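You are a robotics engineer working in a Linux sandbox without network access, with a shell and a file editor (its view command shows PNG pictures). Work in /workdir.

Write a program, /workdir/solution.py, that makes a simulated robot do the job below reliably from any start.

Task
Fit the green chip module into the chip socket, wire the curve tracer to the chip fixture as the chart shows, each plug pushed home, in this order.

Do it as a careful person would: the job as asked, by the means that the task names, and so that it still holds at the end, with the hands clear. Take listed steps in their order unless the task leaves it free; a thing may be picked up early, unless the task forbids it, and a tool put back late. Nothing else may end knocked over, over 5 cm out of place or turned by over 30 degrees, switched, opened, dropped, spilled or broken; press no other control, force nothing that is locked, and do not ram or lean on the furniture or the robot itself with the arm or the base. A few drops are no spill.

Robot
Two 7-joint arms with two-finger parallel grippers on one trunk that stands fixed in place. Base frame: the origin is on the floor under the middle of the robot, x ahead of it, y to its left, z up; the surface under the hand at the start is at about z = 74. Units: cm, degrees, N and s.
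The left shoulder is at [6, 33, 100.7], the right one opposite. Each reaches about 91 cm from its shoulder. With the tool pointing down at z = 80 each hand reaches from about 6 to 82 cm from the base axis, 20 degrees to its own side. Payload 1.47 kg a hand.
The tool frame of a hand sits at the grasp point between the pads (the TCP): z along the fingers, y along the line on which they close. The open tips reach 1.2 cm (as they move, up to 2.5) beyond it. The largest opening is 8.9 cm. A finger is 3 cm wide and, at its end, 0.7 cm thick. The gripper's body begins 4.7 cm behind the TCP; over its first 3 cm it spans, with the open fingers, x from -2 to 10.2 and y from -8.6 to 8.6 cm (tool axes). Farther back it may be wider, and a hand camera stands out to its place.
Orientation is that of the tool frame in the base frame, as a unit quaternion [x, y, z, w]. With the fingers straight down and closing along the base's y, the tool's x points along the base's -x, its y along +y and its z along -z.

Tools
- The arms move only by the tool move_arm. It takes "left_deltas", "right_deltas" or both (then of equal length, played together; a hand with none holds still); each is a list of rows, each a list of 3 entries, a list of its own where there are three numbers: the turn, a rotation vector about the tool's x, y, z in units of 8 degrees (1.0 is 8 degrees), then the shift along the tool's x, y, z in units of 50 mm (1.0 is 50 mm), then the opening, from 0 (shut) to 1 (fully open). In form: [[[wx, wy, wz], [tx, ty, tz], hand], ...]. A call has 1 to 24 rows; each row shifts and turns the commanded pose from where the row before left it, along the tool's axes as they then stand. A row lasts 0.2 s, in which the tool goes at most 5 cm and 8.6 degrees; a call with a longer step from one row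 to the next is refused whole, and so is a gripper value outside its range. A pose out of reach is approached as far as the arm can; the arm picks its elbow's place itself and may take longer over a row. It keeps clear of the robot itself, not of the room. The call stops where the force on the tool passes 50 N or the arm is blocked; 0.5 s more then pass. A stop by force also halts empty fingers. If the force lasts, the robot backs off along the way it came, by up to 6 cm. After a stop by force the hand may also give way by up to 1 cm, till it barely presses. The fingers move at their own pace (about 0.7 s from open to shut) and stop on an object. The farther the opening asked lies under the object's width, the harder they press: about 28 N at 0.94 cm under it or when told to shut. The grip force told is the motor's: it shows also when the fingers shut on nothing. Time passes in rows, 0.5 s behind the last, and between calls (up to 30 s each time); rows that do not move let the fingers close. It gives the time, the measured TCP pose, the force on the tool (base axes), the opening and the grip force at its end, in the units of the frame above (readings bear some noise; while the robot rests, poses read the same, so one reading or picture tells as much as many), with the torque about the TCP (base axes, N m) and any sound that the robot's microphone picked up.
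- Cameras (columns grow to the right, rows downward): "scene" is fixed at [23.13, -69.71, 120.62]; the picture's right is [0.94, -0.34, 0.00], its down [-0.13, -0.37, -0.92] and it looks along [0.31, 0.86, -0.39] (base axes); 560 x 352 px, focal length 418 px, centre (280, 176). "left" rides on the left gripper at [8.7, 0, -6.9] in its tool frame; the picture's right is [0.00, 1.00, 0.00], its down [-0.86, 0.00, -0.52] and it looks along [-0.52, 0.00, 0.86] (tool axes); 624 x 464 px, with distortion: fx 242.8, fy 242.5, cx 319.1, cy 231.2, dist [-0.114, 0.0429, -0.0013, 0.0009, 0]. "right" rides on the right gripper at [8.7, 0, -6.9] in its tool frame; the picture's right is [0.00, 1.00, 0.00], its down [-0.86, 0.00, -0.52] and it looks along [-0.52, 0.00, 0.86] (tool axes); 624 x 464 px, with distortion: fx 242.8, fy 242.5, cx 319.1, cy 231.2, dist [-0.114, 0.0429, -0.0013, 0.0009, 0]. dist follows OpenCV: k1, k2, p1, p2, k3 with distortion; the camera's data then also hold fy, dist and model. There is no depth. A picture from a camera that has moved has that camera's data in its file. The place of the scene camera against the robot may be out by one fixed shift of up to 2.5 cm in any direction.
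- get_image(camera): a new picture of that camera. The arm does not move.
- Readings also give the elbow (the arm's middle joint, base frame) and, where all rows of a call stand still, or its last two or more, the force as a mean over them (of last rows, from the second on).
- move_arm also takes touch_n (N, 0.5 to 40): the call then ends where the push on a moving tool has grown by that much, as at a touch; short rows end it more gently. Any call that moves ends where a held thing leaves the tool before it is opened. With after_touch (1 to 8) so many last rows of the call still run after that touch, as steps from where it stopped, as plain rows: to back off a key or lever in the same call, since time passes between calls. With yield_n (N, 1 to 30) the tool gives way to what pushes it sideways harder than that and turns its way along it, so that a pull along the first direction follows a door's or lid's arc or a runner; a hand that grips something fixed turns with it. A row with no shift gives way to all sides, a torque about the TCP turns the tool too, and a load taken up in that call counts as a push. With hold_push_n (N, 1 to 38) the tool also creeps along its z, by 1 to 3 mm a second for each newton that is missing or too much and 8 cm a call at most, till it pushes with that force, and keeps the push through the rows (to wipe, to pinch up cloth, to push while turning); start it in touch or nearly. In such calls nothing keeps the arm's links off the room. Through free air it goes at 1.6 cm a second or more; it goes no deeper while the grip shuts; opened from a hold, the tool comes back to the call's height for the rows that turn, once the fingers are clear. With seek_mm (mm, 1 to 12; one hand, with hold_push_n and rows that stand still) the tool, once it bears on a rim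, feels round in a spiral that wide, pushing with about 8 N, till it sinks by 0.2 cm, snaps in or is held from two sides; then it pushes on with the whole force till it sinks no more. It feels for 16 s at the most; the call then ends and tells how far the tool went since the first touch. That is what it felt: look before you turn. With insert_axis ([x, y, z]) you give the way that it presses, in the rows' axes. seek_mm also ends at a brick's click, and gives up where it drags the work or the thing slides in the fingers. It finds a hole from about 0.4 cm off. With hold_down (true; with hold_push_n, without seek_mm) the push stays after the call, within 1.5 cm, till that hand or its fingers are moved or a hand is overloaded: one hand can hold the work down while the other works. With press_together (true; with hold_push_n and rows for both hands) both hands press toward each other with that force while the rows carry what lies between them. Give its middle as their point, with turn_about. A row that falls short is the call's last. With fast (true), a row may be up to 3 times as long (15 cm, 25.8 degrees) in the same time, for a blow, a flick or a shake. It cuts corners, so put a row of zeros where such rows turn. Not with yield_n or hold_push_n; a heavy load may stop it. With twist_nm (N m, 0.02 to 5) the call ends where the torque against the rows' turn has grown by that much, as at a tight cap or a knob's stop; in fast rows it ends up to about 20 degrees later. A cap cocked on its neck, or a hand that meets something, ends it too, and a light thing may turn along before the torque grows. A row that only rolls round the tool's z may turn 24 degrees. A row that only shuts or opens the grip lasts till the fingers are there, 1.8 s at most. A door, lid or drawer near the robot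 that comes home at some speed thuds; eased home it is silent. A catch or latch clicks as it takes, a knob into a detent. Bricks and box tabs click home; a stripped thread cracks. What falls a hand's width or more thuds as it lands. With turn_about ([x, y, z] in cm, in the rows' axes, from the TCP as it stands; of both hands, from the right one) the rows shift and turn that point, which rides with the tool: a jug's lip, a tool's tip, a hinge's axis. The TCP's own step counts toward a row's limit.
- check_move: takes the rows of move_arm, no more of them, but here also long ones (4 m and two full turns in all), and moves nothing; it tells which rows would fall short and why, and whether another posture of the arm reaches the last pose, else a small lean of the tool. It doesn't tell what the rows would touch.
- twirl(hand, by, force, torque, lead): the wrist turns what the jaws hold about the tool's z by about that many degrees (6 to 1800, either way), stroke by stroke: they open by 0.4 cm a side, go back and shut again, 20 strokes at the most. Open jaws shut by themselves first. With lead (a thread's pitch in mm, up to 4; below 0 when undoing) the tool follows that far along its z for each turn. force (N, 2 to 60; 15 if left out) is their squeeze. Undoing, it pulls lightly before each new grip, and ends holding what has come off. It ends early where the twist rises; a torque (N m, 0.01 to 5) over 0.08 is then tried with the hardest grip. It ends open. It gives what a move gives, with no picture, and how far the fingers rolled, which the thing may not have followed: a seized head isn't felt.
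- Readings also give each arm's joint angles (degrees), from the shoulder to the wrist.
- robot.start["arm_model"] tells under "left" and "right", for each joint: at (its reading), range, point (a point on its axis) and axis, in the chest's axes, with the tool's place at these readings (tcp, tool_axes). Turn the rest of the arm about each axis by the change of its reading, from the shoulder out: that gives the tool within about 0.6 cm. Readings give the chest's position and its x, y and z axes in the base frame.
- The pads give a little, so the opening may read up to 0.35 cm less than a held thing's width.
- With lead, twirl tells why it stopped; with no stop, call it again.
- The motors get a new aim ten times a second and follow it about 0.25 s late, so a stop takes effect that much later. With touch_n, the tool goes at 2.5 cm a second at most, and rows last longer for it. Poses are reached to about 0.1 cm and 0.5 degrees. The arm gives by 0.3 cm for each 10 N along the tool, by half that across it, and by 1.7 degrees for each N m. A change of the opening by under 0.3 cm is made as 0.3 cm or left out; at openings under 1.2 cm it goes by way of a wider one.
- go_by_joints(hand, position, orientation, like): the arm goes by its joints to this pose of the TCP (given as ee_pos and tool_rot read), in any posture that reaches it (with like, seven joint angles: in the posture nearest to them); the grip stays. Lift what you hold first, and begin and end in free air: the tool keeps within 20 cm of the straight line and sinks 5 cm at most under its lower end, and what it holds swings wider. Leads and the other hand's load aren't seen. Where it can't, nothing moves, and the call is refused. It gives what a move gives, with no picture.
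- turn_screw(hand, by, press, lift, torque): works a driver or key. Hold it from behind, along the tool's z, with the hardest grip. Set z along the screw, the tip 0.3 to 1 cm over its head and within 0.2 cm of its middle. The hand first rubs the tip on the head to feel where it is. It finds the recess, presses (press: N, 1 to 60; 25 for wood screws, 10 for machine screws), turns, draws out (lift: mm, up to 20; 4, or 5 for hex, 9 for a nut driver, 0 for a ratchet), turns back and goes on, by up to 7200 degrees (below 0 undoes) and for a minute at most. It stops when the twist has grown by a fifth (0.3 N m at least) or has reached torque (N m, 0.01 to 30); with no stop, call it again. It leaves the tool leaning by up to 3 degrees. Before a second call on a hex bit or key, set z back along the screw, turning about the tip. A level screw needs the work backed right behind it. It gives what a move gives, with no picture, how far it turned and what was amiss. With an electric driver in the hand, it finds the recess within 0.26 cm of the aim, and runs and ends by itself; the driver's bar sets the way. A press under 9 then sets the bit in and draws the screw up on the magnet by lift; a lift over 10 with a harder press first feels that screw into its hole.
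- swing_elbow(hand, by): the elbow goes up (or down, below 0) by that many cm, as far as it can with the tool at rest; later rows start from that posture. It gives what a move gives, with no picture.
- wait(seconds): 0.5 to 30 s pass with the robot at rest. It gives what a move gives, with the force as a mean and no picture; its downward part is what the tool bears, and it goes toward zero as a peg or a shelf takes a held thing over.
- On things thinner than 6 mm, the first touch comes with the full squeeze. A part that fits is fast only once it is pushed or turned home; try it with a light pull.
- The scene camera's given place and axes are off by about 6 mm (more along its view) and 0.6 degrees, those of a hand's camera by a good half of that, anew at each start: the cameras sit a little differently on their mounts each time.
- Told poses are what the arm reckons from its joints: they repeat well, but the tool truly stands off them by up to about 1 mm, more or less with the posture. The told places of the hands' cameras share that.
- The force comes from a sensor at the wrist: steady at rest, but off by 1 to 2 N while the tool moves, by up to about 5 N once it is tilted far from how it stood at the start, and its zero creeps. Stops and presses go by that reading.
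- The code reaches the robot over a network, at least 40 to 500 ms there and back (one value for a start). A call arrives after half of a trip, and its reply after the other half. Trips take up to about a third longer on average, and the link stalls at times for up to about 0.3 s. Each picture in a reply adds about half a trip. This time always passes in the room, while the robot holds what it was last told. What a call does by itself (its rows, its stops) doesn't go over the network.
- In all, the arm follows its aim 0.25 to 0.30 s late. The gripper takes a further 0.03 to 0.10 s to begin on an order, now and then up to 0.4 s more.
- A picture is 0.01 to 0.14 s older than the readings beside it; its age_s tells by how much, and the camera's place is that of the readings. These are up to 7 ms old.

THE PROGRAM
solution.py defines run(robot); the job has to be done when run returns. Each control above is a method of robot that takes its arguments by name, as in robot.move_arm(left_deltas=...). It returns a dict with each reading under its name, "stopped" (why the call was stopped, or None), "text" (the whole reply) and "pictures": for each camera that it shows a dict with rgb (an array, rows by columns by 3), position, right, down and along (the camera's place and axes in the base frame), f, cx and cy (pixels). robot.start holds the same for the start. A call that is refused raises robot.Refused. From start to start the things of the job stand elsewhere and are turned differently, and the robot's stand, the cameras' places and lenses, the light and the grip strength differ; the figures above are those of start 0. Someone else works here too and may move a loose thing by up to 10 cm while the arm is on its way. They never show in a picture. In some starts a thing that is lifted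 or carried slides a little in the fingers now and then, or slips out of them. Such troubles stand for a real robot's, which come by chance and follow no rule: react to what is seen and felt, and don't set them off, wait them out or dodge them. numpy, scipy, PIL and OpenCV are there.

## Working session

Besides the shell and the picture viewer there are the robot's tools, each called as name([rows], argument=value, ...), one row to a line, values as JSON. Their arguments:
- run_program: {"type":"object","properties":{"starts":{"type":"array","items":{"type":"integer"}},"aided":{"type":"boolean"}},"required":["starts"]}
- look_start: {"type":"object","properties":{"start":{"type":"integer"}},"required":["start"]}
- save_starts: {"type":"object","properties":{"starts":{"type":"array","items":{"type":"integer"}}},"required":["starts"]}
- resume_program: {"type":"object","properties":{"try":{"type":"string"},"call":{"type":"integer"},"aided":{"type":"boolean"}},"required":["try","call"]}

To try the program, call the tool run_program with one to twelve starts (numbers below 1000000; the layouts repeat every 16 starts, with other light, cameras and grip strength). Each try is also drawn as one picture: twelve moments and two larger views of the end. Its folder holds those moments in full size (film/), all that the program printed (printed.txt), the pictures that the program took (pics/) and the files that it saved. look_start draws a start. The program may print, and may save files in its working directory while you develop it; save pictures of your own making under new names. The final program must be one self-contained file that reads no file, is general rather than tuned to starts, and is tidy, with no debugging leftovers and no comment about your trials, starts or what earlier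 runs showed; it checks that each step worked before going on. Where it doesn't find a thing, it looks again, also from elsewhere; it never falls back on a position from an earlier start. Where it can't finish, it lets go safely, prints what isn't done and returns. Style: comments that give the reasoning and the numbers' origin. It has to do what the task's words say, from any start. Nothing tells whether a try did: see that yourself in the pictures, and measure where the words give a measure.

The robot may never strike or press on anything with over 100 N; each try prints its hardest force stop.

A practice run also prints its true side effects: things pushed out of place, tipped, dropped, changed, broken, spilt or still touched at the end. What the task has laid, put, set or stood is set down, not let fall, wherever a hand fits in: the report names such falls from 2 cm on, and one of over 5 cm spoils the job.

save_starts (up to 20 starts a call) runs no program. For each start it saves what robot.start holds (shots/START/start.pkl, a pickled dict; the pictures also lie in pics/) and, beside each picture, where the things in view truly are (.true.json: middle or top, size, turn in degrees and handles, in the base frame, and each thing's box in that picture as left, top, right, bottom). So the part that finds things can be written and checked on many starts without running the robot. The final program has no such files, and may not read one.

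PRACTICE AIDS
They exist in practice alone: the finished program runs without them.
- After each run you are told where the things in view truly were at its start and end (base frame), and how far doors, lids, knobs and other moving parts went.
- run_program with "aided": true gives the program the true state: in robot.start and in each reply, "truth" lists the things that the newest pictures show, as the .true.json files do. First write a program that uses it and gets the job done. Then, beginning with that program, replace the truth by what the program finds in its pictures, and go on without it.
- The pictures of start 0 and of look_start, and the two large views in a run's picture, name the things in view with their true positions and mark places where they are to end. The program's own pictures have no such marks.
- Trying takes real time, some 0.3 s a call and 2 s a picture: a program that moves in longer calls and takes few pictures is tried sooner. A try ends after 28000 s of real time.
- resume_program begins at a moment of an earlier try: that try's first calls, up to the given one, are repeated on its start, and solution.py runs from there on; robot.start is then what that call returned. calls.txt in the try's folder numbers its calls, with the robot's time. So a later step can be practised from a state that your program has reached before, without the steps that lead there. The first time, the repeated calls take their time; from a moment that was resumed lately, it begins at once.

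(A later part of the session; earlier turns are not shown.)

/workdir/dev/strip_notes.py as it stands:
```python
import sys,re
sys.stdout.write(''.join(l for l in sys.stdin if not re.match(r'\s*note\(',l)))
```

```bash
cd /workdir && ls && cat sm lg pv mkres build.sh && wc -l src/*
```

```text
__pycache__
build.sh
dev
lg
mkres
mont.py
pics
pv
runs
shots
sm
solution.py
src
start0
v
#!/bin/bash
# sm run start... : digest
r=$1; shift
for s in "$@"; do echo == $s; grep -h "# touch\|# home\|# seek\|sliding\|held down\|# next\|# carried\|# sighted\|# lay\|# rake\|# tipped\|# drawn\|push again\|find again\|PRINT\|chip pressed\|chip on\|$X_X" runs/${r}_start$s/log.txt >/dev/null
grep -h -E "# (touch|home|seek|sliding|held down|lifting|lowered|next|carried|sighted|lay|rake|tipped|drawn|push again|find again|chip pressed|chip on${X:+|$X})|PRINT" runs/${r}_start$s/log.txt | sed -E 's/np.float64//g; s/(# next [a-z]+).*/\1/; s/  +/ /g; s/\[ /[/g; s/ \]/]/g; s/([0-9]\.[0-9][0-9])[0-9]+/\1/g; s/ beyond.*//; s/(touch at [-0-9.]+).*/\1/; s/(home .*\]) \[.*/\1/' | tr '\n' ';' | sed 's/; # /;/g; s/;next/\nnext/g; s/;carried/\n   carried/g; s/;PRINT/\nPRINT/g' | cut -c1-${W:-330}; echo; done
#!/bin/bash
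# lg run start from to
sed -E "s/(left|right) joints allow a turn about the tool's z of: \[[^]]*\]( \| )?//; s/np.float64//g; s/\/connect\/wire//; s/array//g" runs/$1_start$2/log.txt | sed -n "${3:-1},${4:-9999}p" | cut -c1-${W:-230}
#!/usr/bin/env python3
# pv run start n n n ... -> v/p.png (raw pictures)
import sys,pickle,cv2,numpy as np,os
run,s=int(sys.argv[1]),int(sys.argv[2]); ims=[]
for n in sys.argv[3:]:
    d=pickle.load(open(f'/workdir/runs/{run:03d}_start{s}/p{int(n):03d}.pkl','rb')); im=cv2.imdecode(d['pic']['png'],1)[:400]
    cv2.putText(im,n,(5,20),0,0.7,(255,0,255),2); ims.append(im)
c=int(os.environ.get('C',2 if len(ims)<5 else 3))
while len(ims)%c: ims.append(ims[0]*0)
cv2.imwrite('/workdir/v/p.png',np.vstack([np.hstack(ims[i:i+c]) for i in range(0,len(ims),c)]))
#!/usr/bin/env python3
# mkres run start pic experiment.py -> builds dev solution with restore(job)
import sys,pickle,base64,zlib,subprocess
run,s,n=map(int,sys.argv[1:4])
st=pickle.load(open(f'/workdir/runs/{run:03d}_start{s}/p{n:03d}.pkl','rb'))['state']
st=dict(boxes=[(list(map(float,p)),d) for p,d in st['boxes']],hands={k:(list(map(float,v[0])),bytes(v[4])) for k,v in st['hands'].items()})
blob=base64.b64encode(zlib.compress(pickle.dumps(st))).decode()
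open('/workdir/v/x.py','w').write(f'''
def restore(robot, chip=True):
    import base64, zlib
    job = Job(robot)
    st = _pk.loads(zlib.decompress(base64.b64decode("{blob}")))
    for b, (pose, plugged) in zip(job.boxes, st["boxes"]): b.pose, b.plugged = np.array(pose), plugged
    for h in job.hands:
        m, f = st["hands"][h.name]; h.mount[:] = m; h.fingers = np.unpackbits(np.frombuffer(f, np.uint8))[:464 * 624].reshape(464, 624)
    job.wiring = [("red", 1), ("yellow", 2), ("green", 7), ("blue", 5), ("black", 4)]; job.chip_fitted = chip
    return job
'''+open(sys.argv[4]).read())
subprocess.run(['./build.sh','dev','v/x.py'])
#!/bin/bash
# build.sh [dev [experiment.py]]  -> solution.py
cd /workdir
if [ "$1" = dev ]; then cat src/[0-9]*.py dev/hook.py $2 > solution.py; else cat src/[0-9]*.py | python3 dev/strip_notes.py > solution.py; fi
python3 -m py_compile solution.py && wc -l solution.py
  127 src/10_geometry.py
  215 src/20_boxes.py
  263 src/30_things.py
  179 src/40_hand.py
  101 src/45_insertion.py
  823 src/50_job.py
 1708 total
```

```bash
cd /workdir && cat src/50_job.py
```

```text
# ---------------------------------------------------------------- the job
TRAVEL = 87.0  # TCP height at which the fingertips clear the boxes and the fitted module
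CORD = 49.0  # a lead's length between its plugs
PROUD = 3.8  # a barrel that is home seems to stand out by 3.1 to 3.5 from the panel
TRIES = 10  # for one plug; working it out of a corner and laying it straight count as tries
PICKS = 50  # in all: ten plugs, each with room for four setbacks
LIFTS = 4  # of the fixture, since each may shift it by a centimetre
ROUNDS = 3  # of wiring and looking over


class Grasp:
    """A way to take hold: the fingers are to come to rest within `widths`, `along` centimetres
    behind the thing's middle. A `square` grasp is exact enough to fit the thing as it is held."""

    def __init__(self, cost, position, angles, opening, widths, square=False, along=0.0):
        self.cost, self.position, self.angles = cost, position, angles
        self.opening, self.widths, self.square, self.along = opening, widths, square, along
        self.twist = 0.0  # the hand's heading against the thing's

    def held_by(self, hand):
        return hand.opening == 0 and self.widths[0] <= hand.width <= self.widths[1]


class Job:
    def __init__(self, robot):
        link = Link(robot)
        self.hands = self.left, self.right = Hand(link, "left"), Hand(link, "right")
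        self.boxes = self.tracer, self.fixture = make_boxes()
        self.wiring = None
        self.chip_fitted = False
        self.failed = []  # grasps that came to nothing, so that they are not simply repeated
        self.phantoms = []  # what looked like a plug from afar and was none
        self.shoved = []  # boxes that have been pushed back
        self.picks = self.lifts = 0

    # ------------------------------------------------------------ getting about
    def hand_at(self, box):
        return self.left if box is self.tracer else self.right

    def box_at(self, hand):
        return self.tracer if hand is self.left else self.fixture

    def other(self, hand):
        return self.right if hand is self.left else self.left

    def make_way(self, hand, position):
        """Moves the other hand 30 cm aside of where this one is going."""
        other = self.other(hand)
        lacking = 30 - hand.side * (position[1] - other.position[1])
        if lacking > 1:
            aside = at_height(other.position - [0, hand.side * lacking, 0], max(other.position[2], 95))
            other.move((at_height(other.position, aside[2]),), (aside,))

    def travel(self, hand, position, *angles, alone=True):
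        """Up, across and down to a pose. True if the hand arrived."""
        if alone:
            self.make_way(hand, position)
        height = max(TRAVEL, position[2])
        poses = [(at_height(hand.position, TRAVEL),)] if hand.position[2] < TRAVEL - 1 else []
        poses += [(at_height(position, height), *angles)]
        poses += [(position,)] if position[2] < height else []
        if hand.move(*poses):
            return True
        # Falling short without a stop means that this posture has run into a joint's end.
        return not hand.readings["stopped"] and height > 94 and hand.unwind(position, *angles)

    def lookout_place(self, hand, offset=(0, 0)):
        return self.box_at(hand).point(offset[0] - 11, offset[1] + 8 * hand.side, 25.5)

    def lookout(self, hand, offset=(0, 0)):
        """A picture from 32 cm above the hand's half of the table in front of the boxes."""
        position = self.lookout_place(hand, offset)
        hand.opening = min(hand.opening, PLUG_OPENING)
        if np.linalg.norm(hand.position - position) > 1.5 or np.abs(hand.angles).max() > 3:
            self.travel(hand, position, 0)
        return hand.look()

    def limber(self, hand, *poses):
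        """Changes the arm's posture, high up, unless it can follow these poses as it stands."""
        for like in (ELBOW_OUT, ELBOW_FORWARD):
            if hand.reaches(*poses):
                return
            note("limber", like[0], hand.readings[hand.name + "_joint angles"])
            self.travel(hand, self.lookout_place(hand), 0)
            hand.unwind(self.lookout_place(hand), 0, like=like)

    def table_view(self, view, height=AXIS):
        return TopView(view, self.boxes, at_height(view.origin + [8, 0, 0], height), (48, 64))

    def search(self, hand):
        """Pictures from ever more places, for as long as the caller wants another."""
        other = self.other(hand)
        for viewer, offset in ((hand, (0, 0)), (hand, (3, 17 * hand.side)), (hand, (-4, -18 * hand.side)),
                               (other, (0, 0)), (hand, (14, 19 * hand.side)), (hand, (-8, 8 * hand.side)),
                               (other, (3, 17 * other.side)), (other, (14, 19 * other.side))):
            yield self.lookout(viewer, offset)

    def hover(self, hand, pose, yaw, height, lift=0.0):
        """A fine top view of a thing from just above, where the fingers do not yet hide it."""
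        self.travel(hand, at_height(pose, TRAVEL + lift) + lift / 4 * heading(yaw), yaw)
        return TopView(hand.look(), self.boxes, at_height(pose, height), (28, 28), 0.06)

    def clearance(self, position, angles, opening):
        """How far the gripper would stay from the boxes, the chart and what has been fitted."""
        points = position + gripper_points(opening) @ tool(*angles).T
        gaps = [box.distance(points) for box in self.boxes]
        # The chart's foot is 12.5 cm behind the tracer's face, and it leans away.
        gaps.append(12.0 + 0.5 * (points[:, 2] - TABLE) - self.tracer.local(points)[:, 0])
        if self.chip_fitted:
            module = np.abs(self.fixture.local(points) - [SOCKET_BACK, 0, 0])
            gaps.append((module - [2.2, 1.8, self.fixture.height + 2]).max(1))
        for box in self.boxes:
            for index in box.plugged:
                column = np.abs(box.local(points) - [-2.3, box.offsets[index], 0])
                gaps.append((column - [2.3, 0.7, JACK_HEIGHT + 0.7]).max(1))
        return np.min(gaps)

    # ------------------------------------------------------------ finding the boxes
    def get_bearings(self):
        """Finds both boxes, calibrates both hand cameras on them and reads the chart."""
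        for hand, y in ((self.right, -14.0), (self.left, 26.0)):
            hand.grip(0)
            hand.unwind([36.0, y, 96.0], 0, 35)
        faces = {box: self.locate(self.hand_at(box), box) for box in self.boxes}
        for x, y, z in ((-6, -8, 33), (-3, -16, 31), (-9, 0, 35), (0, -10, 29)):
            self.travel(self.right, self.fixture.point(x, y, z), 0, 45)
            self.wiring = read_chart(self.right.look(), faces[self.fixture], self.fixture)
            if self.wiring:
                print("Chart:", ", ".join(f"{c} to jack {j + 1}" for c, j in self.wiring))
                return
        raise Stuck("the chart could not be read")

    def locate(self, hand, box):
        """Finds a box and calibrates the hand's camera. Returns a near view of the box's face."""
        start = hand.position
        for offset in ((0, 0, 0), (4, -12, 0), (4, 10, 0), (10, 0, -3), (-4, 0, 4)):
            if any(offset):
                self.travel(hand, start + offset, 0, 35)
            views, tip = [hand.look()], hand.position + hand.axes @ FINGERTIP
            box.pose = search_box(views[0], box)
            if box.pose is None:
                continue
            for x, y, z, pitch in ((-8.5, 0, 14, 35), (-7.5, 5, 13, 0), (-11, 8, 25.5, 0)):
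                self.travel(hand, box.point(x, y * hand.side, z), 0, pitch)
                views.append(hand.look())
            hand.fingers, tip_pixel = finger_outline(views)
            for view in views:
                hand.mask(view)
            miss = calibrate(views, box, tip, tip_pixel)
            note(box.name, box.pose, "mount", hand.mount[:3], np.degrees(hand.mount[3:]), "miss", miss)
            if miss < 0.5 and len(find_rings(views[1], box)) == len(box.offsets):
                return views[1]
            hand.mount[:] = 0
        raise Stuck(f"the {box.name} was not found")

    def find_again(self, box):
        """Searches anew for a box that is no longer where it was seen."""
        hand, before = self.hand_at(box), box.pose
        self.travel(hand, box.point(-20, 0, 22), 0, 35)
        view = hand.look()
        if not relocate_box(view, box) and len(box.free) >= 3:
            box.pose = search_box(view, box)
            if box.pose is None or not relocate_box(view, box):
                box.pose = before
        note("find again", box.name, box.pose - before)

    # ------------------------------------------------------------ handling in general
    def choose(self, grasps):
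        """The cheapest grasp that has room, or None."""
        def cost(grasp):
            return grasp.cost + 1.5 * sum(np.linalg.norm(grasp.position - old.position) < 0.6
                                          and abs(wrap(grasp.angles[0] - old.angles[0])) < 20
                                          for old in self.failed)

        for grasp in sorted(grasps, key=cost):
            if self.clearance(grasp.position, grasp.angles, grasp.opening) > 0.3:
                return grasp
        return None

    def take(self, hand, grasp):
        """Goes down and shuts the fingers. True if they hold something of the expected width."""
        hand.opening = grasp.opening
        if (self.travel(hand, at_height(grasp.position, max(TRAVEL, grasp.position[2] + 3)), *grasp.angles)
                and hand.shift(grasp.position + 2.4 * UP - hand.position, touch=TUG)):
            hand.shift(grasp.position + 1.6 * UP - hand.position)
            hand.shift(grasp.position - hand.position, speed=0.4, touch=4)
        short = np.linalg.norm(hand.position - grasp.position)
        note("take", grasp.position, grasp.angles, "short %.2f" % short)
        if short < 0.45:
            if hand.readings["stopped"]:
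                hand.shift(0.1 * UP)  # off whatever lies under a fingertip
            hand.grip(0)
            if grasp.held_by(hand):
                grasp.square &= hand.position[2] - grasp.position[2] < 0.25
                grasp.position = hand.position
                return True
            hand.grip(grasp.opening)
        self.failed.append(grasp)
        return False

    def set_down(self, hand, grasp, position, *angles):
        """Carries what the hand holds to a place on the table, low if there is room, and lets go.
        A cord that holds it back ends the way early."""
        low = grasp.position[2]
        for height in (low + 3.5, max(TRAVEL - 1, hand.position[2])):
            poses = (at_height(hand.position, height),), (at_height(position, height), *angles)
            if min(self.clearance(*pose, 1.2) for pose in hand.path(poses, 1.5)) > 0.25:
                break
        self.make_way(hand, position)
        hand.move(*poses, touch=TUG)
        for _ in range(10):
            if self.clearance(at_height(hand.position, low), hand.angles, grasp.opening) > 0.2:
                break
            hand.shift(-2 * heading(self.tracer.yaw), touch=TUG)
        hand.shift((low + 1.2 - hand.position[2]) * UP)
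        hand.shift((low - 0.1 - hand.position[2]) * UP, speed=0.4, touch=3)
        hand.grip(grasp.opening)

    def free_spot(self, top, pose, hand, beyond=-np.inf, anchor=None):
        """The nearest bare place for a plug, pointing outward: off the boxes and the table's edge,
        not shaded (see shaded()) and within its cord's length of the anchor."""
        poses = spread([*pose[:2], 90 * hand.side], np.arange(-30, 30.1, 1.2), [0])
        points = np.c_[poses[:, :2], np.full(len(poses), AXIS)]
        bulky = cv2.morphologyEx((1 - top.bare) * top.seen, cv2.MORPH_OPEN, disc(0.8 / top.patch.step))
        cost = np.linalg.norm(poses[:, :2] - pose[:2], axis=1)
        cost += 400 * (1 - top.means(top.bare, block(-3, 3.5, -2.3, 2.3, 0.2), poses))
        cost += 40 * (1 - top.means(top.bare, block(-6, 6, -4.5, 4.5, 0.4), poses))
        cost += 100 * top.means(bulky, block(-14, -4, -2, 2, 0.4), poses)  # plugs that its cord would cover
        cost += 100 * (np.min([box.distance(points) for box in self.boxes], 0) < 7.5)
        cost += 100 * (np.abs(self.tracer.local(points)[:, 0] + 14) > 10)  # the table ends at -27
        cost += 40 * self.shaded(hand, points, beyond + 1.5)
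        if anchor is not None:
            cost += 10 * np.maximum(np.linalg.norm(points - anchor, axis=1) - (CORD - 3), 0)
        return poses[np.argmin(cost)]

    def shaded(self, hand, points, beyond):
        """Whether cords may come to hang over these places. They hang inward of `beyond` (along
        the hand's box, outward) and have come down to the table within 18 cm of its face."""
        local = self.box_at(hand).local(points)
        return (hand.side * local[..., 1] < beyond) & (local[..., 0] > -18)

    def rake(self, hand, parts):
        """Draws a thing away from a box with the shut fingers. Of its parts, [(point, radius)], they
        hook the first behind which they fit. True if they tried, or made room for it."""
        def gap(point):
            return min(box.distance(point) for box in self.boxes)

        for point, radius in sorted(parts, key=lambda part: gap(part[0]) < 1.4 + 2 * part[1]):
            if gap(point) < 1.4 + 2 * radius and self.shove(point, 2.2 + 2 * radius - gap(point)):
                return True
            out = np.array([gap(point + 0.1 * axis) - gap(point) for axis in np.eye(3)]) * [1, 1, 0]
            out /= np.linalg.norm(out) + 1e-9
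            # The lowest edge of the slanted fingertips comes down between box and thing.
            behind = min(1.1 + radius, gap(point) - 1.5)
            edge = at_height(point - behind * out, TABLE + 0.08)
            for roll in range(20, 46, 5):
                angles = (bearing(out) - 90 * hand.side, 0, -roll * hand.side)
                position = edge - tool(*angles) @ [0, 0.7 * hand.side, finger_reach(0)]
                if 0.6 < gap(point) < 5.5 and self.clearance(position, angles, 0) > 0.2:
                    note("rake", point, "gap", gap(point), radius, angles)
                    hand.opening = 0
                    self.travel(hand, position + 2 * UP, *angles)
                    if not hand.shift(position - hand.position, speed=0.4, touch=3):
                        hand.shift(0.1 * UP)
                    hand.shift(out * (6.4 - gap(edge + UP)), speed=0.5, touch=12)
                    hand.shift(1.5 * UP - 0.5 * out)
                    return True
        return False

    def shove(self, point, by):
        """Eases a box back from a point before its face. Dragging a plug from above would not do:
        it rolls out and back again. Once only and by 2.5 cm at most, so the box keeps its place."""
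        box = min(self.boxes, key=lambda box: box.distance(point))
        if box in self.shoved or box.local(point)[0] > 0:
< truncated lines 275-547 >
...ug on a free place from where it can be taken squarely."""
        anchors = [box.jack(i) for box in self.boxes for i, c in box.plugged.items() if c == colour]
        spot = self.free_spot(wide, near, hand, beyond, *anchors[:1])
        note("lay", colour, self.box_at(hand).local(at_height(spot, 74)), "beyond", beyond)
        self.set_down(hand, grasp, at_height(spot, 0) - grasp.along * heading(spot[2]), spot[2] + grasp.twist)

    # ------------------------------------------------------------ a lead under the fixture
    def free_leads(self):
        """A lead with a plug behind the line of the fixture's face runs under that box."""
        wide = self.table_view(self.lookout(self.right, (3, -17)))
        for colour in COLOURS:
            plugs = self.loose_plugs(wide, colour, self.right)
            if any(self.fixture.local(at_height(pose, 0))[0] > 0 for pose in plugs):
                self.free_lead(colour)

    def free_lead(self, colour):
        """Draws the lead's right end outward and forward until its cord has left the box. The feet
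        are lower than a cord is thick and may have hooked it, so the box's front is lifted for that."""
        hand, box, free = self.right, self.fixture, False
        for _ in range(4):
            if free or self.lifts == LIFTS:
                return
            wide, pose = self.seek_plug(hand, colour)
            grasp = self.pick_plug(hand, colour, pose, camera_outward=True)  # clear of the other hand
            if grasp is None:
                continue
            # Low at first: pulled up against the box's edge, the cord would jam in the slit.
            x, y, z = box.local(hand.position)
            way = [(x - 1, y - 4, z + 0.5), (min(x - 4, -4), min(y - 6, -22), z + 1.6), (-20, -26, z + 4)]
            hand.shift(0.3 * UP)
            with self.front_lifted():
                free = hand.move(*[(box.point(*point),) for point in way], touch=2.5 * TUG)
                note("drawn", free, hand.load, box.local(hand.position), true_socket(self))
            if grasp.held_by(hand):
                self.lay_plug(hand, grasp, wide, colour, box.point(-14, -22, 0))
            self.find_again(box)

    @contextmanager
    def front_lifted(self):
        """Meanwhile the left hand has the fixture by the socket's rim and tips it on its rear feet.
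        The rim is only 0.6 high, too little for the 20 N of a straight lift. Pushing back as well
        halves that, and a leaning hand holds with its corners, between which the box can turn."""
        hand, box, ahead = self.left, self.fixture, heading(self.fixture.yaw)
        corner = box.point(SOCKET_BACK - 1.3, 0, box.height)
        poses = [(corner - tool(box.yaw, lean) @ [1.5, 0, finger_reach(SOCKET[1])], box.yaw, lean)
                 for lean in (30, 40)]
        self.lifts += 1
        with self.helping(hand, SOCKET[1] + 1.6, poses) as arrived:
            if not arrived:
                yield
                return
            hand.shift(0.05 * UP)
            hand.grip(CHIP[1] + 0.2)  # should they slip, the fingers stop short of the module
            start = hand.position
            for _ in range(12):
                lift, back = (hand.position - start) @ np.c_[UP, ahead]
                if lift > 0.75 or abs(hand.width - SOCKET[1]) > 0.3:  # the front feet are then a cord higher
                    break
                # Tipping takes the rim back by 1.5 for each centimetre up; the rest is sliding.
                push = 11.0 if back - 1.5 * lift < 1.0 else 4.0
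                hand.shift(at_height(np.clip((hand.load + push * ahead) / SOFT, -0.4, 0.4), 0.25))
                note("lifting", hand.position - start, hand.load, hand.angles, hand.width, true_socket(self))
            try:
                yield
            finally:
                hand.shift(min(start[2] - hand.position[2], 0) * (UP + ahead), speed=0.2)
                hand.press(np.zeros(3))
                note("lowered", hand.position - start, hand.load, hand.width)
                hand.grip(SOCKET[1] + 1.6)

    # ------------------------------------------------------------ into the jacks
    def sighting(self, box, index, aside=6.5):
        """Where the hand looks at a jack from: aside, so that the fingers don't hide it."""
        offset = box.offsets[index]
        return box.point(-7.5, offset + (aside if offset < 2 else -aside), 12.5)

    def connect(self, box, index, colour):
        """Puts a plug of this colour into a jack."""
        hand, tugs = self.hand_at(box), 0
        for _ in range(min(TRIES, PICKS - self.picks)):
            wide, pose = self.seek_plug(hand, colour)
            sighting, plan = self.sighting(box, index), Insertion(hand, box, index)
            grasp = self.pick_plug(hand, colour, pose, [(sighting, box.yaw), plan.pose_at(-2.4), plan.pose_at(PIN + 1)])
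            if grasp is None:
                continue
            carried = False
            if grasp.square:
                self.make_way(hand, box.jack(index))
                carried = hand.move((at_height(hand.position, sighting[2]),), (sighting, box.yaw), touch=TUG)
                tugs += not carried and grasp.held_by(hand)
                note("carried", carried, hand.load, hand.width)
            sighted = carried and self.sight(hand, box, index)
            if sighted and grasp.held_by(hand) and self.insert(hand, box, index, colour, grasp):
                return
            if grasp.held_by(hand):
                beyond = max([hand.side * box.offsets[i] + 4.5 for i in box.plugged], default=-np.inf)
                self.lay_plug(hand, grasp, wide, colour, grasp.position, beyond)
            if carried:
                self.find_again(box)
            if tugs == 2:
                tugs = 0
                self.free_lead(colour)
        raise Stuck(f"the {colour} plug would not go into the {box.name}")

    def sight(self, hand, box, index):
        """Takes a fresh fix on the box, which may have been nudged since it was last seen. False if
        it is not where it was; a last free ring, though, may well be hidden by a cord."""
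        note("before sighting", box.pose)
        found = relocate_box(hand.look(), box)
        if not found and hand.move((self.sighting(box, index, -6.5),), touch=TUG):
            found = relocate_box(hand.look(), box)
        note("sighted", found, box.pose)
        return found or len(box.free) < 2

    def insert(self, hand, box, index, colour, grasp):
        """Takes the held plug into its jack. True if it stays there."""
        pin = Insertion(hand, box, index, grasp.position[2] - AXIS)
        if pin.enter():
            self.push_home(pin, box, index)
        if not pin.holds():
            return False
        pin.let_go()
        box.plugged[index] = colour
        self.inspect(box, [index], doubt=not pin.home)
        return index in box.plugged

    def push_home(self, pin, box, index):
        """Works an entered plug in until it snaps. If the box slides away first, it is held down."""
        pin.work_in(np.arange(6, 16, 0.4), PIN + 0.35, pin.lean - 10)
        if not pin.home:
            note("sliding", pin.depth, pin.hand.load)
            pin.twist(0, MOST_LEAN)
            helper = self.other(pin.hand)
            with self.helping(helper, 0, self.holding_poses(helper, box, index)) as arrived:
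                if arrived:
                    helper.press(32 * UP)
                    note("held down", box.local(helper.position), helper.angles, helper.load)
                    pin.work_in(np.arange(10, 32, 1.0), pin.depth + 1.0, 8)
                    pin.ease()
        note("home", pin.home, "depth %.2f" % pin.depth, pin.hand.load, pin.shift_to(pin.depth))
        pin.ease()
        if pin.home and pin.depth > PIN + 0.4:
            box.pose[:2] -= pin.shift_to(PIN)[:2]

    def holding_poses(self, hand, box, index):
        """Poses in which the shut fingertips bear on a box's top, as near the jack's line as the
        other hand leaves room for. The hand leans away, which also gains it reach."""
        line = hand.side * box.offsets[index]
        for (back, aside), share in product(((8, 10), (5, 10), (4, 14), (4, box.length)), (0, 0.5, 1)):
            spot = box.point(back, hand.side * min(line + aside, box.length / 2 - 1.3), box.height)
            yaw = 180 + (1 - share) * (box.yaw - 80 * hand.side) + share * bearing(spot - hand.shoulder)
            yield spot - tool(yaw, -50) @ [-1.5, 0, finger_reach(0)], yaw, -50

    def inspect(self, box, indices, doubt=False):
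        """Looks at plugs in their jacks. One that stands out, or is in doubt, is pushed again. A jack
        counts as free again if no plug shows in it from two sides, and its bare ring does."""
        hand, seen, views = self.hand_at(box), {}, []
        for aside in (5, -5):
            self.travel(hand, box.point(-4, box.offsets[indices].mean() + aside * hand.side, 15), box.yaw)
            views.append(hand.look())
            relocate_box(views[-1], box)
            for index in indices:
                out = stand_out(views[-1], box, index, box.plugged[index])
                note("inspect", box.name, index, box.plugged[index], out, box.pose)
                if out is not None:
                    seen[index] = min(out, seen.get(index, out))
            if len(seen) == len(indices) and max(seen.values()) < PROUD:
                break
        for index in indices:
            if index not in seen:
                colour = box.plugged.pop(index)
                if not doubt and all(index not in dict(find_rings(view, box)) for view in views):
                    box.plugged[index] = colour
            elif doubt or seen[index] >= PROUD:
                self.push_again(hand, box, index, seen[index])

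    def push_again(self, hand, box, index, out):
        """Takes a plug where it stands in its jack, `out` from the panel, and pushes it home."""
        pin, hand.opening = Insertion(hand, box, index), PLUG_OPENING
        place, *angles = pin.pose_at(np.clip(PIN + 3.2 - out, 0, PIN))
        fingers = tool(*angles)[:, 2]
        note("push again", index, out)
        self.travel(hand, place - 2.5 * fingers, *angles)
        hand.shift(place - 1.6 * fingers - hand.position)
        if hand.shift(place - hand.position, speed=0.4, touch=4):
            hand.tare()
            hand.grip(0)
            if hand.width > 1:
                self.push_home(pin, box, index)
            pin.let_go()

    # ------------------------------------------------------------ the order of the leads
    def shade_limit(self, box, index, pose):
        """How far outward a cord will hang once the plug at this pose has been taken to this jack.
        Carried inward, a cord doubles back about half way."""
        side = self.hand_at(box).side
        jack, plug = side * box.offsets[index], side * box.local(at_height(pose, 0))[1]
        return max(jack, (jack + plug) / 2) + 4.5

    def in_the_way(self, box, index, colour, plugs):
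        """The colours of those loose plugs that the cord of this one would come to hang over."""
        if colour not in plugs:
            return []
        limit = self.shade_limit(box, index, plugs[colour])
        return [other for other, pose in plugs.items()
                if other != colour and self.shaded(self.hand_at(box), at_height(pose, 0), limit)]

    def survey(self, box):
        """A wide top view and the poses of the plugs, by colour, that are still to go into a box."""
        hand = self.hand_at(box)
        wide = self.table_view(self.lookout(hand))
        return wide, {colour: pose for colour in COLOURS if colour not in box.plugged.values()
                      for pose in self.loose_plugs(wide, colour, hand)[:1]}

    def wire_box(self, box, jacks, in_order):
        """Fills the jacks, {colour: index}, after moving aside the plugs that cords would cover."""
        hand, moves, given_up = self.hand_at(box), 0, []
        while todo := [c for c, index in jacks.items() if index not in box.plugged and c not in given_up]:
            wide, plugs = self.survey(box)
            covered = {colour: self.in_the_way(box, jacks[colour], colour, plugs) for colour in todo}
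            colour = todo[0] if in_order else min(todo, key=lambda c: len(covered[c]) + 9 * (c not in plugs))
            note("next", colour, covered)
            if covered[colour] and moves < 4 and self.picks < PICKS:
                moves, other = moves + 1, covered[colour][0]
                earlier = todo[:todo.index(other)] if in_order and other in todo else [colour]
                beyond = max(self.shade_limit(box, jacks[c], plugs[c]) for c in earlier if c in plugs)
                grasp = self.pick_plug(hand, other, plugs[other])
                if grasp is not None:
                    self.lay_plug(hand, grasp, wide, other, grasp.position, beyond)
                continue
            try:
                self.connect(box, jacks[colour], colour)
            except Stuck as trouble:
                print("Trouble:", trouble)
                given_up.append(colour)
            moves, self.phantoms, self.failed = 0, [], []

    def missing(self):
        """What is still to be done, in words."""
        steps = [] if self.chip_fitted else ["the chip module into its socket"]
        return steps + [f"the {colour} lead into the {box.name}" for box in self.boxes
                        for colour in COLOURS if colour not in box.plugged.values()]

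    def wire(self):
        """The tracer's ends come first: that gives each lead the slack to lay its other end aside.
        The connections are then completed in the order of the chart, and all are looked over."""
        self.free_leads()
        for _ in range(ROUNDS):
            self.wire_box(self.tracer, {c: COLOURS.index(c) for c in COLOURS[::-1]}, in_order=False)
            self.wire_box(self.fixture, dict(self.wiring), in_order=True)
            for box in self.boxes:
                if box.plugged:
                    self.inspect(box, list(box.plugged))
            if not self.missing() or self.picks >= PICKS:
                break
        self.chip_fitted = chip_in_socket(self.socket_view(), self.fixture)

    def stand_clear(self):
        """Sets down whatever a hand still holds, and lifts both hands away."""
        for hand in self.hands:
            if hand.opening == 0 and hand.width > 0.15:
                hand.shift((AXIS + GRIP_ABOVE - hand.position[2]) * UP, speed=0.5, touch=3)
                hand.grip(hand.width + 1.0)
            if all(box.pose is not None for box in self.boxes):
                self.travel(hand, self.lookout_place(hand), 0)


def run(robot):
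    job = Job(robot)
    try:
        job.get_bearings()
        job.fit_chip()
        job.wire()
    except (Stuck, robot.Refused) as trouble:
        print("Stopped:", trouble)
    job.stand_clear()
    print("Not done: " + "; ".join(job.missing()) if job.missing() else "Done.")
```

```bash
cd /workdir && sed -n 270,550p src/50_job.py
```

```text
    def shove(self, point, by):
        """Eases a box back from a point before its face. Dragging a plug from above would not do:
        it rolls out and back again. Once only and by 2.5 cm at most, so the box keeps its place."""
        box = min(self.boxes, key=lambda box: box.distance(point))
        if box in self.shoved or box.local(point)[0] > 0:
            return False
        self.shoved.append(box)
        hand, ahead = self.hand_at(box), heading(box.yaw)
        # A fingertip's corner meets the middle of the face, above the plugs and too low to tip it.
        contact = box.point(0, 0, 6) - tool(box.yaw, 15) @ [-1.5, 0, finger_reach(0)]
        hand.opening = 0
        self.travel(hand, contact - ahead + 3 * UP, box.yaw, 15)
        if hand.shift(contact - ahead - hand.position, touch=TUG):
            hand.tare()
            hand.shift(1.5 * ahead, speed=0.4, touch=3)
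            for _ in range(10):
                if (hand.position - contact) @ ahead > min(by, 2.5) or -hand.load @ ahead > 30:
                    break
                hand.feel_along(0.5 * ahead)
                note("shove", hand.position - contact, hand.load)
            box.pose[:2] += max((hand.position - contact) @ ahead, 0) * ahead[:2]
            hand.shift(-2 * ahead)
        self.find_again(box)
        return True

    @contextmanager
    def helping(self, hand, opening, poses):
        """Meanwhile the hand has come across and down to a touch, at the first of these poses that
        it can reach with some to spare. Gives whether it got there."""
        lookout, arrived = self.lookout_place(hand), False
        self.travel(hand, lookout, 0, alone=False)
        hand.unwind(lookout, 0, like=ELBOW_FORWARD)
        hand.opening = opening
        for place, yaw, pitch in poses:
            way = (lookout, yaw, pitch), (place + 6 * UP,), (place + 1.2 * UP,)
            if hand.reaches(*way, (place + [1.5, 0, -1.5],)):
                arrived = hand.move(*way)
                break
        if arrived:
            hand.tare()
            hand.shift(place - 0.5 * UP - hand.position, speed=0.3, touch=4)
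        try:
            yield arrived
        finally:
            hand.move((hand.position + 6 * UP,), (lookout,), (lookout, 0))
            hand.opening = min(hand.opening, PLUG_OPENING)
            hand.unwind(lookout, 0)

    # ------------------------------------------------------------ the chip module
    def chip_grasps(self, top, pose, lean):
        """Ways to take the module. If the hand has to lean at the socket, it leans so here too."""
        floor, clutter = top.patch.middle[2] - CHIP[2] / 2, 1 - top.bare
        outline = block(-2.2, 2.2, -1.6, 1.6, 9)[[0, 1, 3, 2]] @ turn("z", pose[2]).T[:2] + at_height(pose, 0)
        cv2.fillConvexPoly(clutter, np.round(top.patch.cell(outline)).astype(np.int32), 0)
        for twist in range(0, 360, 15):
            square = floor < TABLE + 1 and twist % (180 if lean else 90) == 0
            angles = (pose[2] + twist, lean * square, 0)
            width = np.abs(heading(twist)[:2]) @ CHIP[1::-1]
            # The tips stay 0.8 above the module's foot, to clear the socket's rim (and any cord).
            tips = at_height(pose, floor + 0.8 + 1.2 * np.sin(np.radians(angles[1])))
            touched = top.means(clutter, both_sides(-1.5, 1.5, width / 2 + 0.3, width / 2 + 1.4),
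                                [*pose[:2], angles[0]])[0]
            cost = (2 * (not square) + (twist % 90 != 0) + 0.5 * (twist % 180 != 0) + 4 * touched
                    + abs(wrap(-angles[0], -10) - 80) / 150)
            yield Grasp(cost, tips - finger_reach(width) * tool(*angles)[:, 2], angles, width + 1.2,
                        (width - 0.3, width + 0.15) if square else (1.3, 4.5), square)

    def socket_view(self):
        place = self.fixture.point(SOCKET_BACK, 0, 21)
        self.travel(self.right, place, self.fixture.yaw, self.right.lean(place))
        return self.right.look()

    def fit_chip(self):
        hand, fixture = self.right, self.fixture
        self.chip_fitted, pressed = False, False
        for _ in range(8):
            view = self.socket_view()
            if pressed and chip_in_socket(view, fixture):
                self.chip_fitted = True
                return
            top, pose = chip_on_fixture(view, fixture)
            if pose is not None:
                self.take_chip_down(hand, top, pose)
                continue
            socket = find_socket(view, fixture)
            if socket is None:
                self.find_again(fixture)
                socket = fixture.point(SOCKET_BACK, 0, 0)
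            pressed = self.fetch_chip(hand, at_height(socket, TABLE + fixture.height))
        raise Stuck("the chip module would not go into its socket")

    def take_chip_down(self, hand, top, pose):
        """Puts a module that has come to lie on the fixture back on the table, to be taken afresh."""
        grasp = self.choose(self.chip_grasps(top, pose, 0))
        spot = self.free_spot(self.table_view(self.lookout(hand)), self.fixture.point(-10, -14, 0), hand)
        note("chip on fixture", pose, spot)
        if grasp is not None and self.take(hand, grasp):
            hand.shift(2 * UP)
            grasp.position -= self.fixture.height * UP
            self.set_down(hand, grasp, spot, -60)

    def fetch_chip(self, hand, socket):
        """One try at bringing the module from the table into the socket. True if it went down."""
        middle, lean = TABLE + CHIP[2] / 2, hand.lean(socket + 4.5 * UP)
        for view in self.search(hand):
            wide = self.table_view(view, middle)
            pose = find_chip(wide)
            if pose is not None:
                break
        else:
            raise Stuck("the chip module was not found")
        grasp = self.choose(self.chip_grasps(wide, pose, lean))
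        yaw = grasp.angles[0] if grasp else -90
        above = at_height(pose, TRAVEL)
        self.limber(hand, (above, yaw), (at_height(pose, 77),), (above,),
                    (at_height(socket, TRAVEL), self.fixture.yaw - wrap(yaw - pose[2]) % 180, lean))
        top = self.hover(hand, pose, yaw, middle, 2)
        pose = find_chip(top)
        note("chip", pose, "socket", self.fixture.local(socket), "lean", lean)
        if pose is None:
            return False
        grasp = self.choose(self.chip_grasps(top, pose, lean))
        if grasp is None:
            self.rake(hand, [(at_height(pose, middle), CHIP[1] / 2)])
        elif self.take(hand, grasp):
            if grasp.square:
                return self.seat_chip(hand, grasp, pose, socket)
            self.set_down(hand, grasp, self.free_spot(wide, pose, hand), -60)
        return False

    def seat_chip(self, hand, grasp, pose, socket):
        angles = (self.fixture.yaw - round(grasp.angles[0] - pose[2]) % 180, grasp.angles[1])
        # The fingers have centred the module between them, so only two of its offsets are left.
        held = (at_height(pose, TABLE) - hand.position) @ hand.axes * [1, 0, 1]
        seat = socket - tool(*angles) @ held
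        hand.move((at_height(hand.position, seat[2] + 2),), (seat + 2 * UP, *angles), speed=3)
        if not grasp.held_by(hand):
            return False
        hand.move((seat + 1.3 * UP, *angles))
        hand.shift(seat + 0.9 * UP - hand.position)
        hand.tare()
        hand.shift(seat - 0.2 * UP - hand.position, speed=0.25, touch=3)
        note("chip touch", hand.position - seat)
        if hand.position[2] > seat[2] + 0.2:
            hand.hold(4, hold_push_n=8, seek_mm=5, insert_axis=(-UP @ hand.axes).tolist())
            note("chip seek", hand.position - seat)
        if hand.position[2] > seat[2] + 0.35:
            hand.shift(2 * UP)
            self.set_down(hand, grasp, grasp.position, *grasp.angles)
            return False
        # Let go, then press it home with the shut fingertips on its top.
        hand.shift(hand.load / HARD)
        hand.grip(grasp.opening)
        hand.shift(2.5 * UP)
        hand.grip(0)
        hand.shift(-2.5 * UP, speed=0.3, touch=4)
        hand.press(25 * UP)
        top = (hand.position + gripper_points(0) @ hand.axes.T)[:, 2].min() - socket[2]
        note("chip pressed", top, hand.load)
        hand.shift(3 * UP)
        return top < CHIP[2] + 0.4  # on the rim it would stand 0.6 higher

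    # ------------------------------------------------------------ taking up a plug
    def clutter(self, top, colour, pose):
        """Maps of what is not this plug: cords and all, and things too thick to reach over."""
        local = (top.patch.points - at_height(pose, 0)) @ turn("z", pose[2])
        own = (np.abs(local[..., 1]) < 0.85) & (np.abs(local[..., 0]) < 3.4)
        other = np.max([m * ~own if name in (colour, "black") else m for name, m in top.maps.items()], 0)
        other = cv2.morphologyEx((other > 0.55).astype(np.float32), cv2.MORPH_OPEN, np.ones((2, 2)))
        return other, cv2.morphologyEx(other, cv2.MORPH_OPEN, disc(0.8 / top.patch.step))

    def plug_grasps(self, hand, top, colour, pose, camera_outward=False):
        """All ways to pinch the plug: square on the barrel, awkwardly on it, by one of its thin ends
        or by its cord. The costs rank them; 1 is about a failed try or a detour by the table."""
        anything, thick = self.clutter(top, colour, pose)
        barrel, middle, ahead = (1.0, 1.35), at_height(pose, AXIS), heading(pose[2])

        def covered(values, points, at=pose):
            return top.means(values, points, at)[0]

        def awkward(yaw):  # headings near the last joint's end stop, or a long way round
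            turned = wrap(hand.side * yaw, -50)
            return (10.0 * (not -12 < turned < 285) + 0.3 * (turned > 200)
                    + 3.0 * (camera_outward and 20 < turned < 160))

        for opening in (PLUG_OPENING, 1.8):
            edge, narrow = opening / 2 + 0.75, PLUG_OPENING - opening
            if covered(anything, block(-2.2, 1.4, -edge, edge)) < 0.01:
                yield Grasp(narrow + awkward(pose[2]), middle + GRIP_ABOVE * UP - GRIP_BACK * ahead,
                            (pose[2], 0, 0), opening, barrel, True, GRIP_BACK)
            for back in (GRIP_BACK, -0.3, 1.4, -1.2, 2.0, -2.0):
                pads = block(-back - 1.6, -back + 1.6, -edge, edge)
                cords = covered(anything, pads)
                across = covered(anything, block(-back - 1.6, -back + 1.6, -0.5, 0.5))
                mess = 2 * cords + 25 * across + 40 * covered(thick, pads)
                for roll, yaw in product((0, 6, -6, 12, -12), (pose[2], pose[2] + 180)):
                    # The lower tip stays just off the table, or off the cords that lie under it.
                    room = BARREL / 2 - (0.35 if cords > 0.01 else 0.1)
                    depth = room - (opening / 2 + 0.7) * abs(np.sin(np.radians(roll)))
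                    reach = (finger_reach(opening) - max(depth, 0.15)) * tool(yaw, 0, roll)[:, 2]
                    cost = (1.2 + mess + awkward(yaw) + 0.2 * abs(back - GRIP_BACK) + abs(roll) / 30
                            + 5 * max(0.15 - depth, 0) + 0.3 * (yaw != pose[2]) + narrow / 2)
                    square = (back, roll, yaw) == (GRIP_BACK, 0, pose[2]) and mess - 2 * cords < 0.1
                    yield Grasp(cost - 0.4 * square, middle - back * ahead - reach, (yaw, 0, roll), opening,
                                barrel, square, back)
        # On a thin part the fingers open by 1.2 only, the least that the gripper goes to directly.
        low = TABLE + 0.05 + finger_reach(1.2)
        for back, aside, yaw in product((3.2, -3.2), (0, 0.3, -0.3), (pose[2], pose[2] + 180)):
            pads = block(-back - 1.6, -back + 1.6, aside - 1.35, aside + 1.35)
            beside = covered(thick, pads + [back, 0])  # a neighbour's bare pin doesn't show; its barrel does
            cost = (2.2 + 6 * covered(anything, pads) + 40 * covered(thick, pads) + 4 * beside
                    + awkward(yaw) + abs(aside) / 2)
            position = at_height(middle - back * ahead + aside * heading(pose[2] + 90), low)
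            yield Grasp(cost, position, (yaw, 0, 0), 1.2, (0.1, 1.0), False, back)
        for count, spot in enumerate(follow_cord(top, colour, pose)[2:14], 5):
            mess = 25 * covered(self.clutter(top, colour, spot)[0], block(-1.7, 1.7, -1.5, 1.5), spot)
            for yaw in (spot[2], spot[2] + 180):
                yield Grasp(2.8 + count / 20 + mess + awkward(yaw), at_height(spot, low), (yaw, 0, 0), 1.5,
                            (0.05, 0.6), False, count)

    def loose_plugs(self, top, colour, hand):
        """The plugs of a colour that are this hand's to fit, the outermost first."""
        plugs = [pose for pose in find_plugs(top, colour)
                 if all(np.hypot(*(pose - old)[:2]) > 0.7 for old in self.phantoms)]
        if all(colour not in box.plugged.values() for box in self.boxes):
            # Both ends are loose. They lie a cord apart, on either side of the gap between the boxes.
            plugs = [pose for pose in plugs if hand.side * (self.tracer.local(at_height(pose, 0))[1] + 17) > 0]
        return sorted(plugs, key=lambda pose: -hand.side * pose[1])

    def seek_plug(self, hand, colour):
        """A wide top view and the pose in it of the hand's plug of this colour."""
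        for view in self.search(hand):
            wide = self.table_view(view)
            for pose in self.loose_plugs(wide, colour, hand):
                return wide, pose
        raise Stuck(f"no loose {colour} plug was found")

    def pick_plug(self, hand, colour, pose, then=(), camera_outward=False):
        """Takes the plug and returns the grasp. Where that can't be done it works the plug out of
        its corner, or tries to, and returns None. `then` are poses to be reached next."""
        self.picks += 1
        hand.opening = PLUG_OPENING
        yaw = pose[2] if -12 < wrap(hand.side * pose[2], -50) < 285 else pose[2] + 180
        above = at_height(pose, TRAVEL)
        self.limber(hand, (above, yaw), (at_height(pose, AXIS + GRIP_ABOVE),), (above,), *then)
        top = self.hover(hand, pose, yaw, AXIS)
        near = [p for p in find_plugs(top, colour) if np.hypot(*(p - pose)[:2]) < 2.5]
        note(colour, "wide", pose, "near", near)
        if not near:
            self.phantoms.append(pose)
            return None
        pose, point = near[0], at_height(near[0], AXIS)
        grasp = self.choose(self.plug_grasps(hand, top, colour, pose, camera_outward))
        note("grasp", None if grasp is None else vars(grasp))
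        if grasp is None or (grasp.cost > 3.6 and min(box.distance(point) for box in self.boxes) < 5.5):
            parts = [(point - back * heading(pose[2]), BARREL / 2) for back in (0, 1, -1)]
            parts += [(at_height(spot, AXIS), 0.2) for spot in follow_cord(top, colour, pose)[1:8]]
            if self.rake(hand, parts) or grasp is None:
                return None
        grasp.twist = grasp.angles[0] - pose[2]
        if not self.take(hand, grasp):
            return None
        if grasp.along < 4:
            return grasp
        # Drawn on by its cord, the plug slides to the free place where the cord was taken.
        self.failed.append(grasp)
        behind = at_height(grasp.position - point, 0)
        behind *= (grasp.along + 1) / np.linalg.norm(behind)
        hand.shift(1.5 * UP, touch=TUG)
        while self.clearance(hand.position + behind, grasp.angles, grasp.opening) < 1 and behind @ behind < 900:
            behind -= heading(self.fixture.yaw)
        hand.shift(behind, touch=TUG)
        hand.shift(-1.2 * UP, touch=3)
        hand.grip(grasp.opening)
        return None

    def lay_plug(self, hand, grasp, wide, colour, near, beyond=-np.inf):
        """Lays the held plug on a free place from where it can be taken squarely."""
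        anchors = [box.jack(i) for box in self.boxes for i, c in box.plugged.items() if c == colour]
        spot = self.free_spot(wide, near, hand, beyond, *anchors[:1])
        note("lay", colour, self.box_at(hand).local(at_height(spot, 74)), "beyond", beyond)
```

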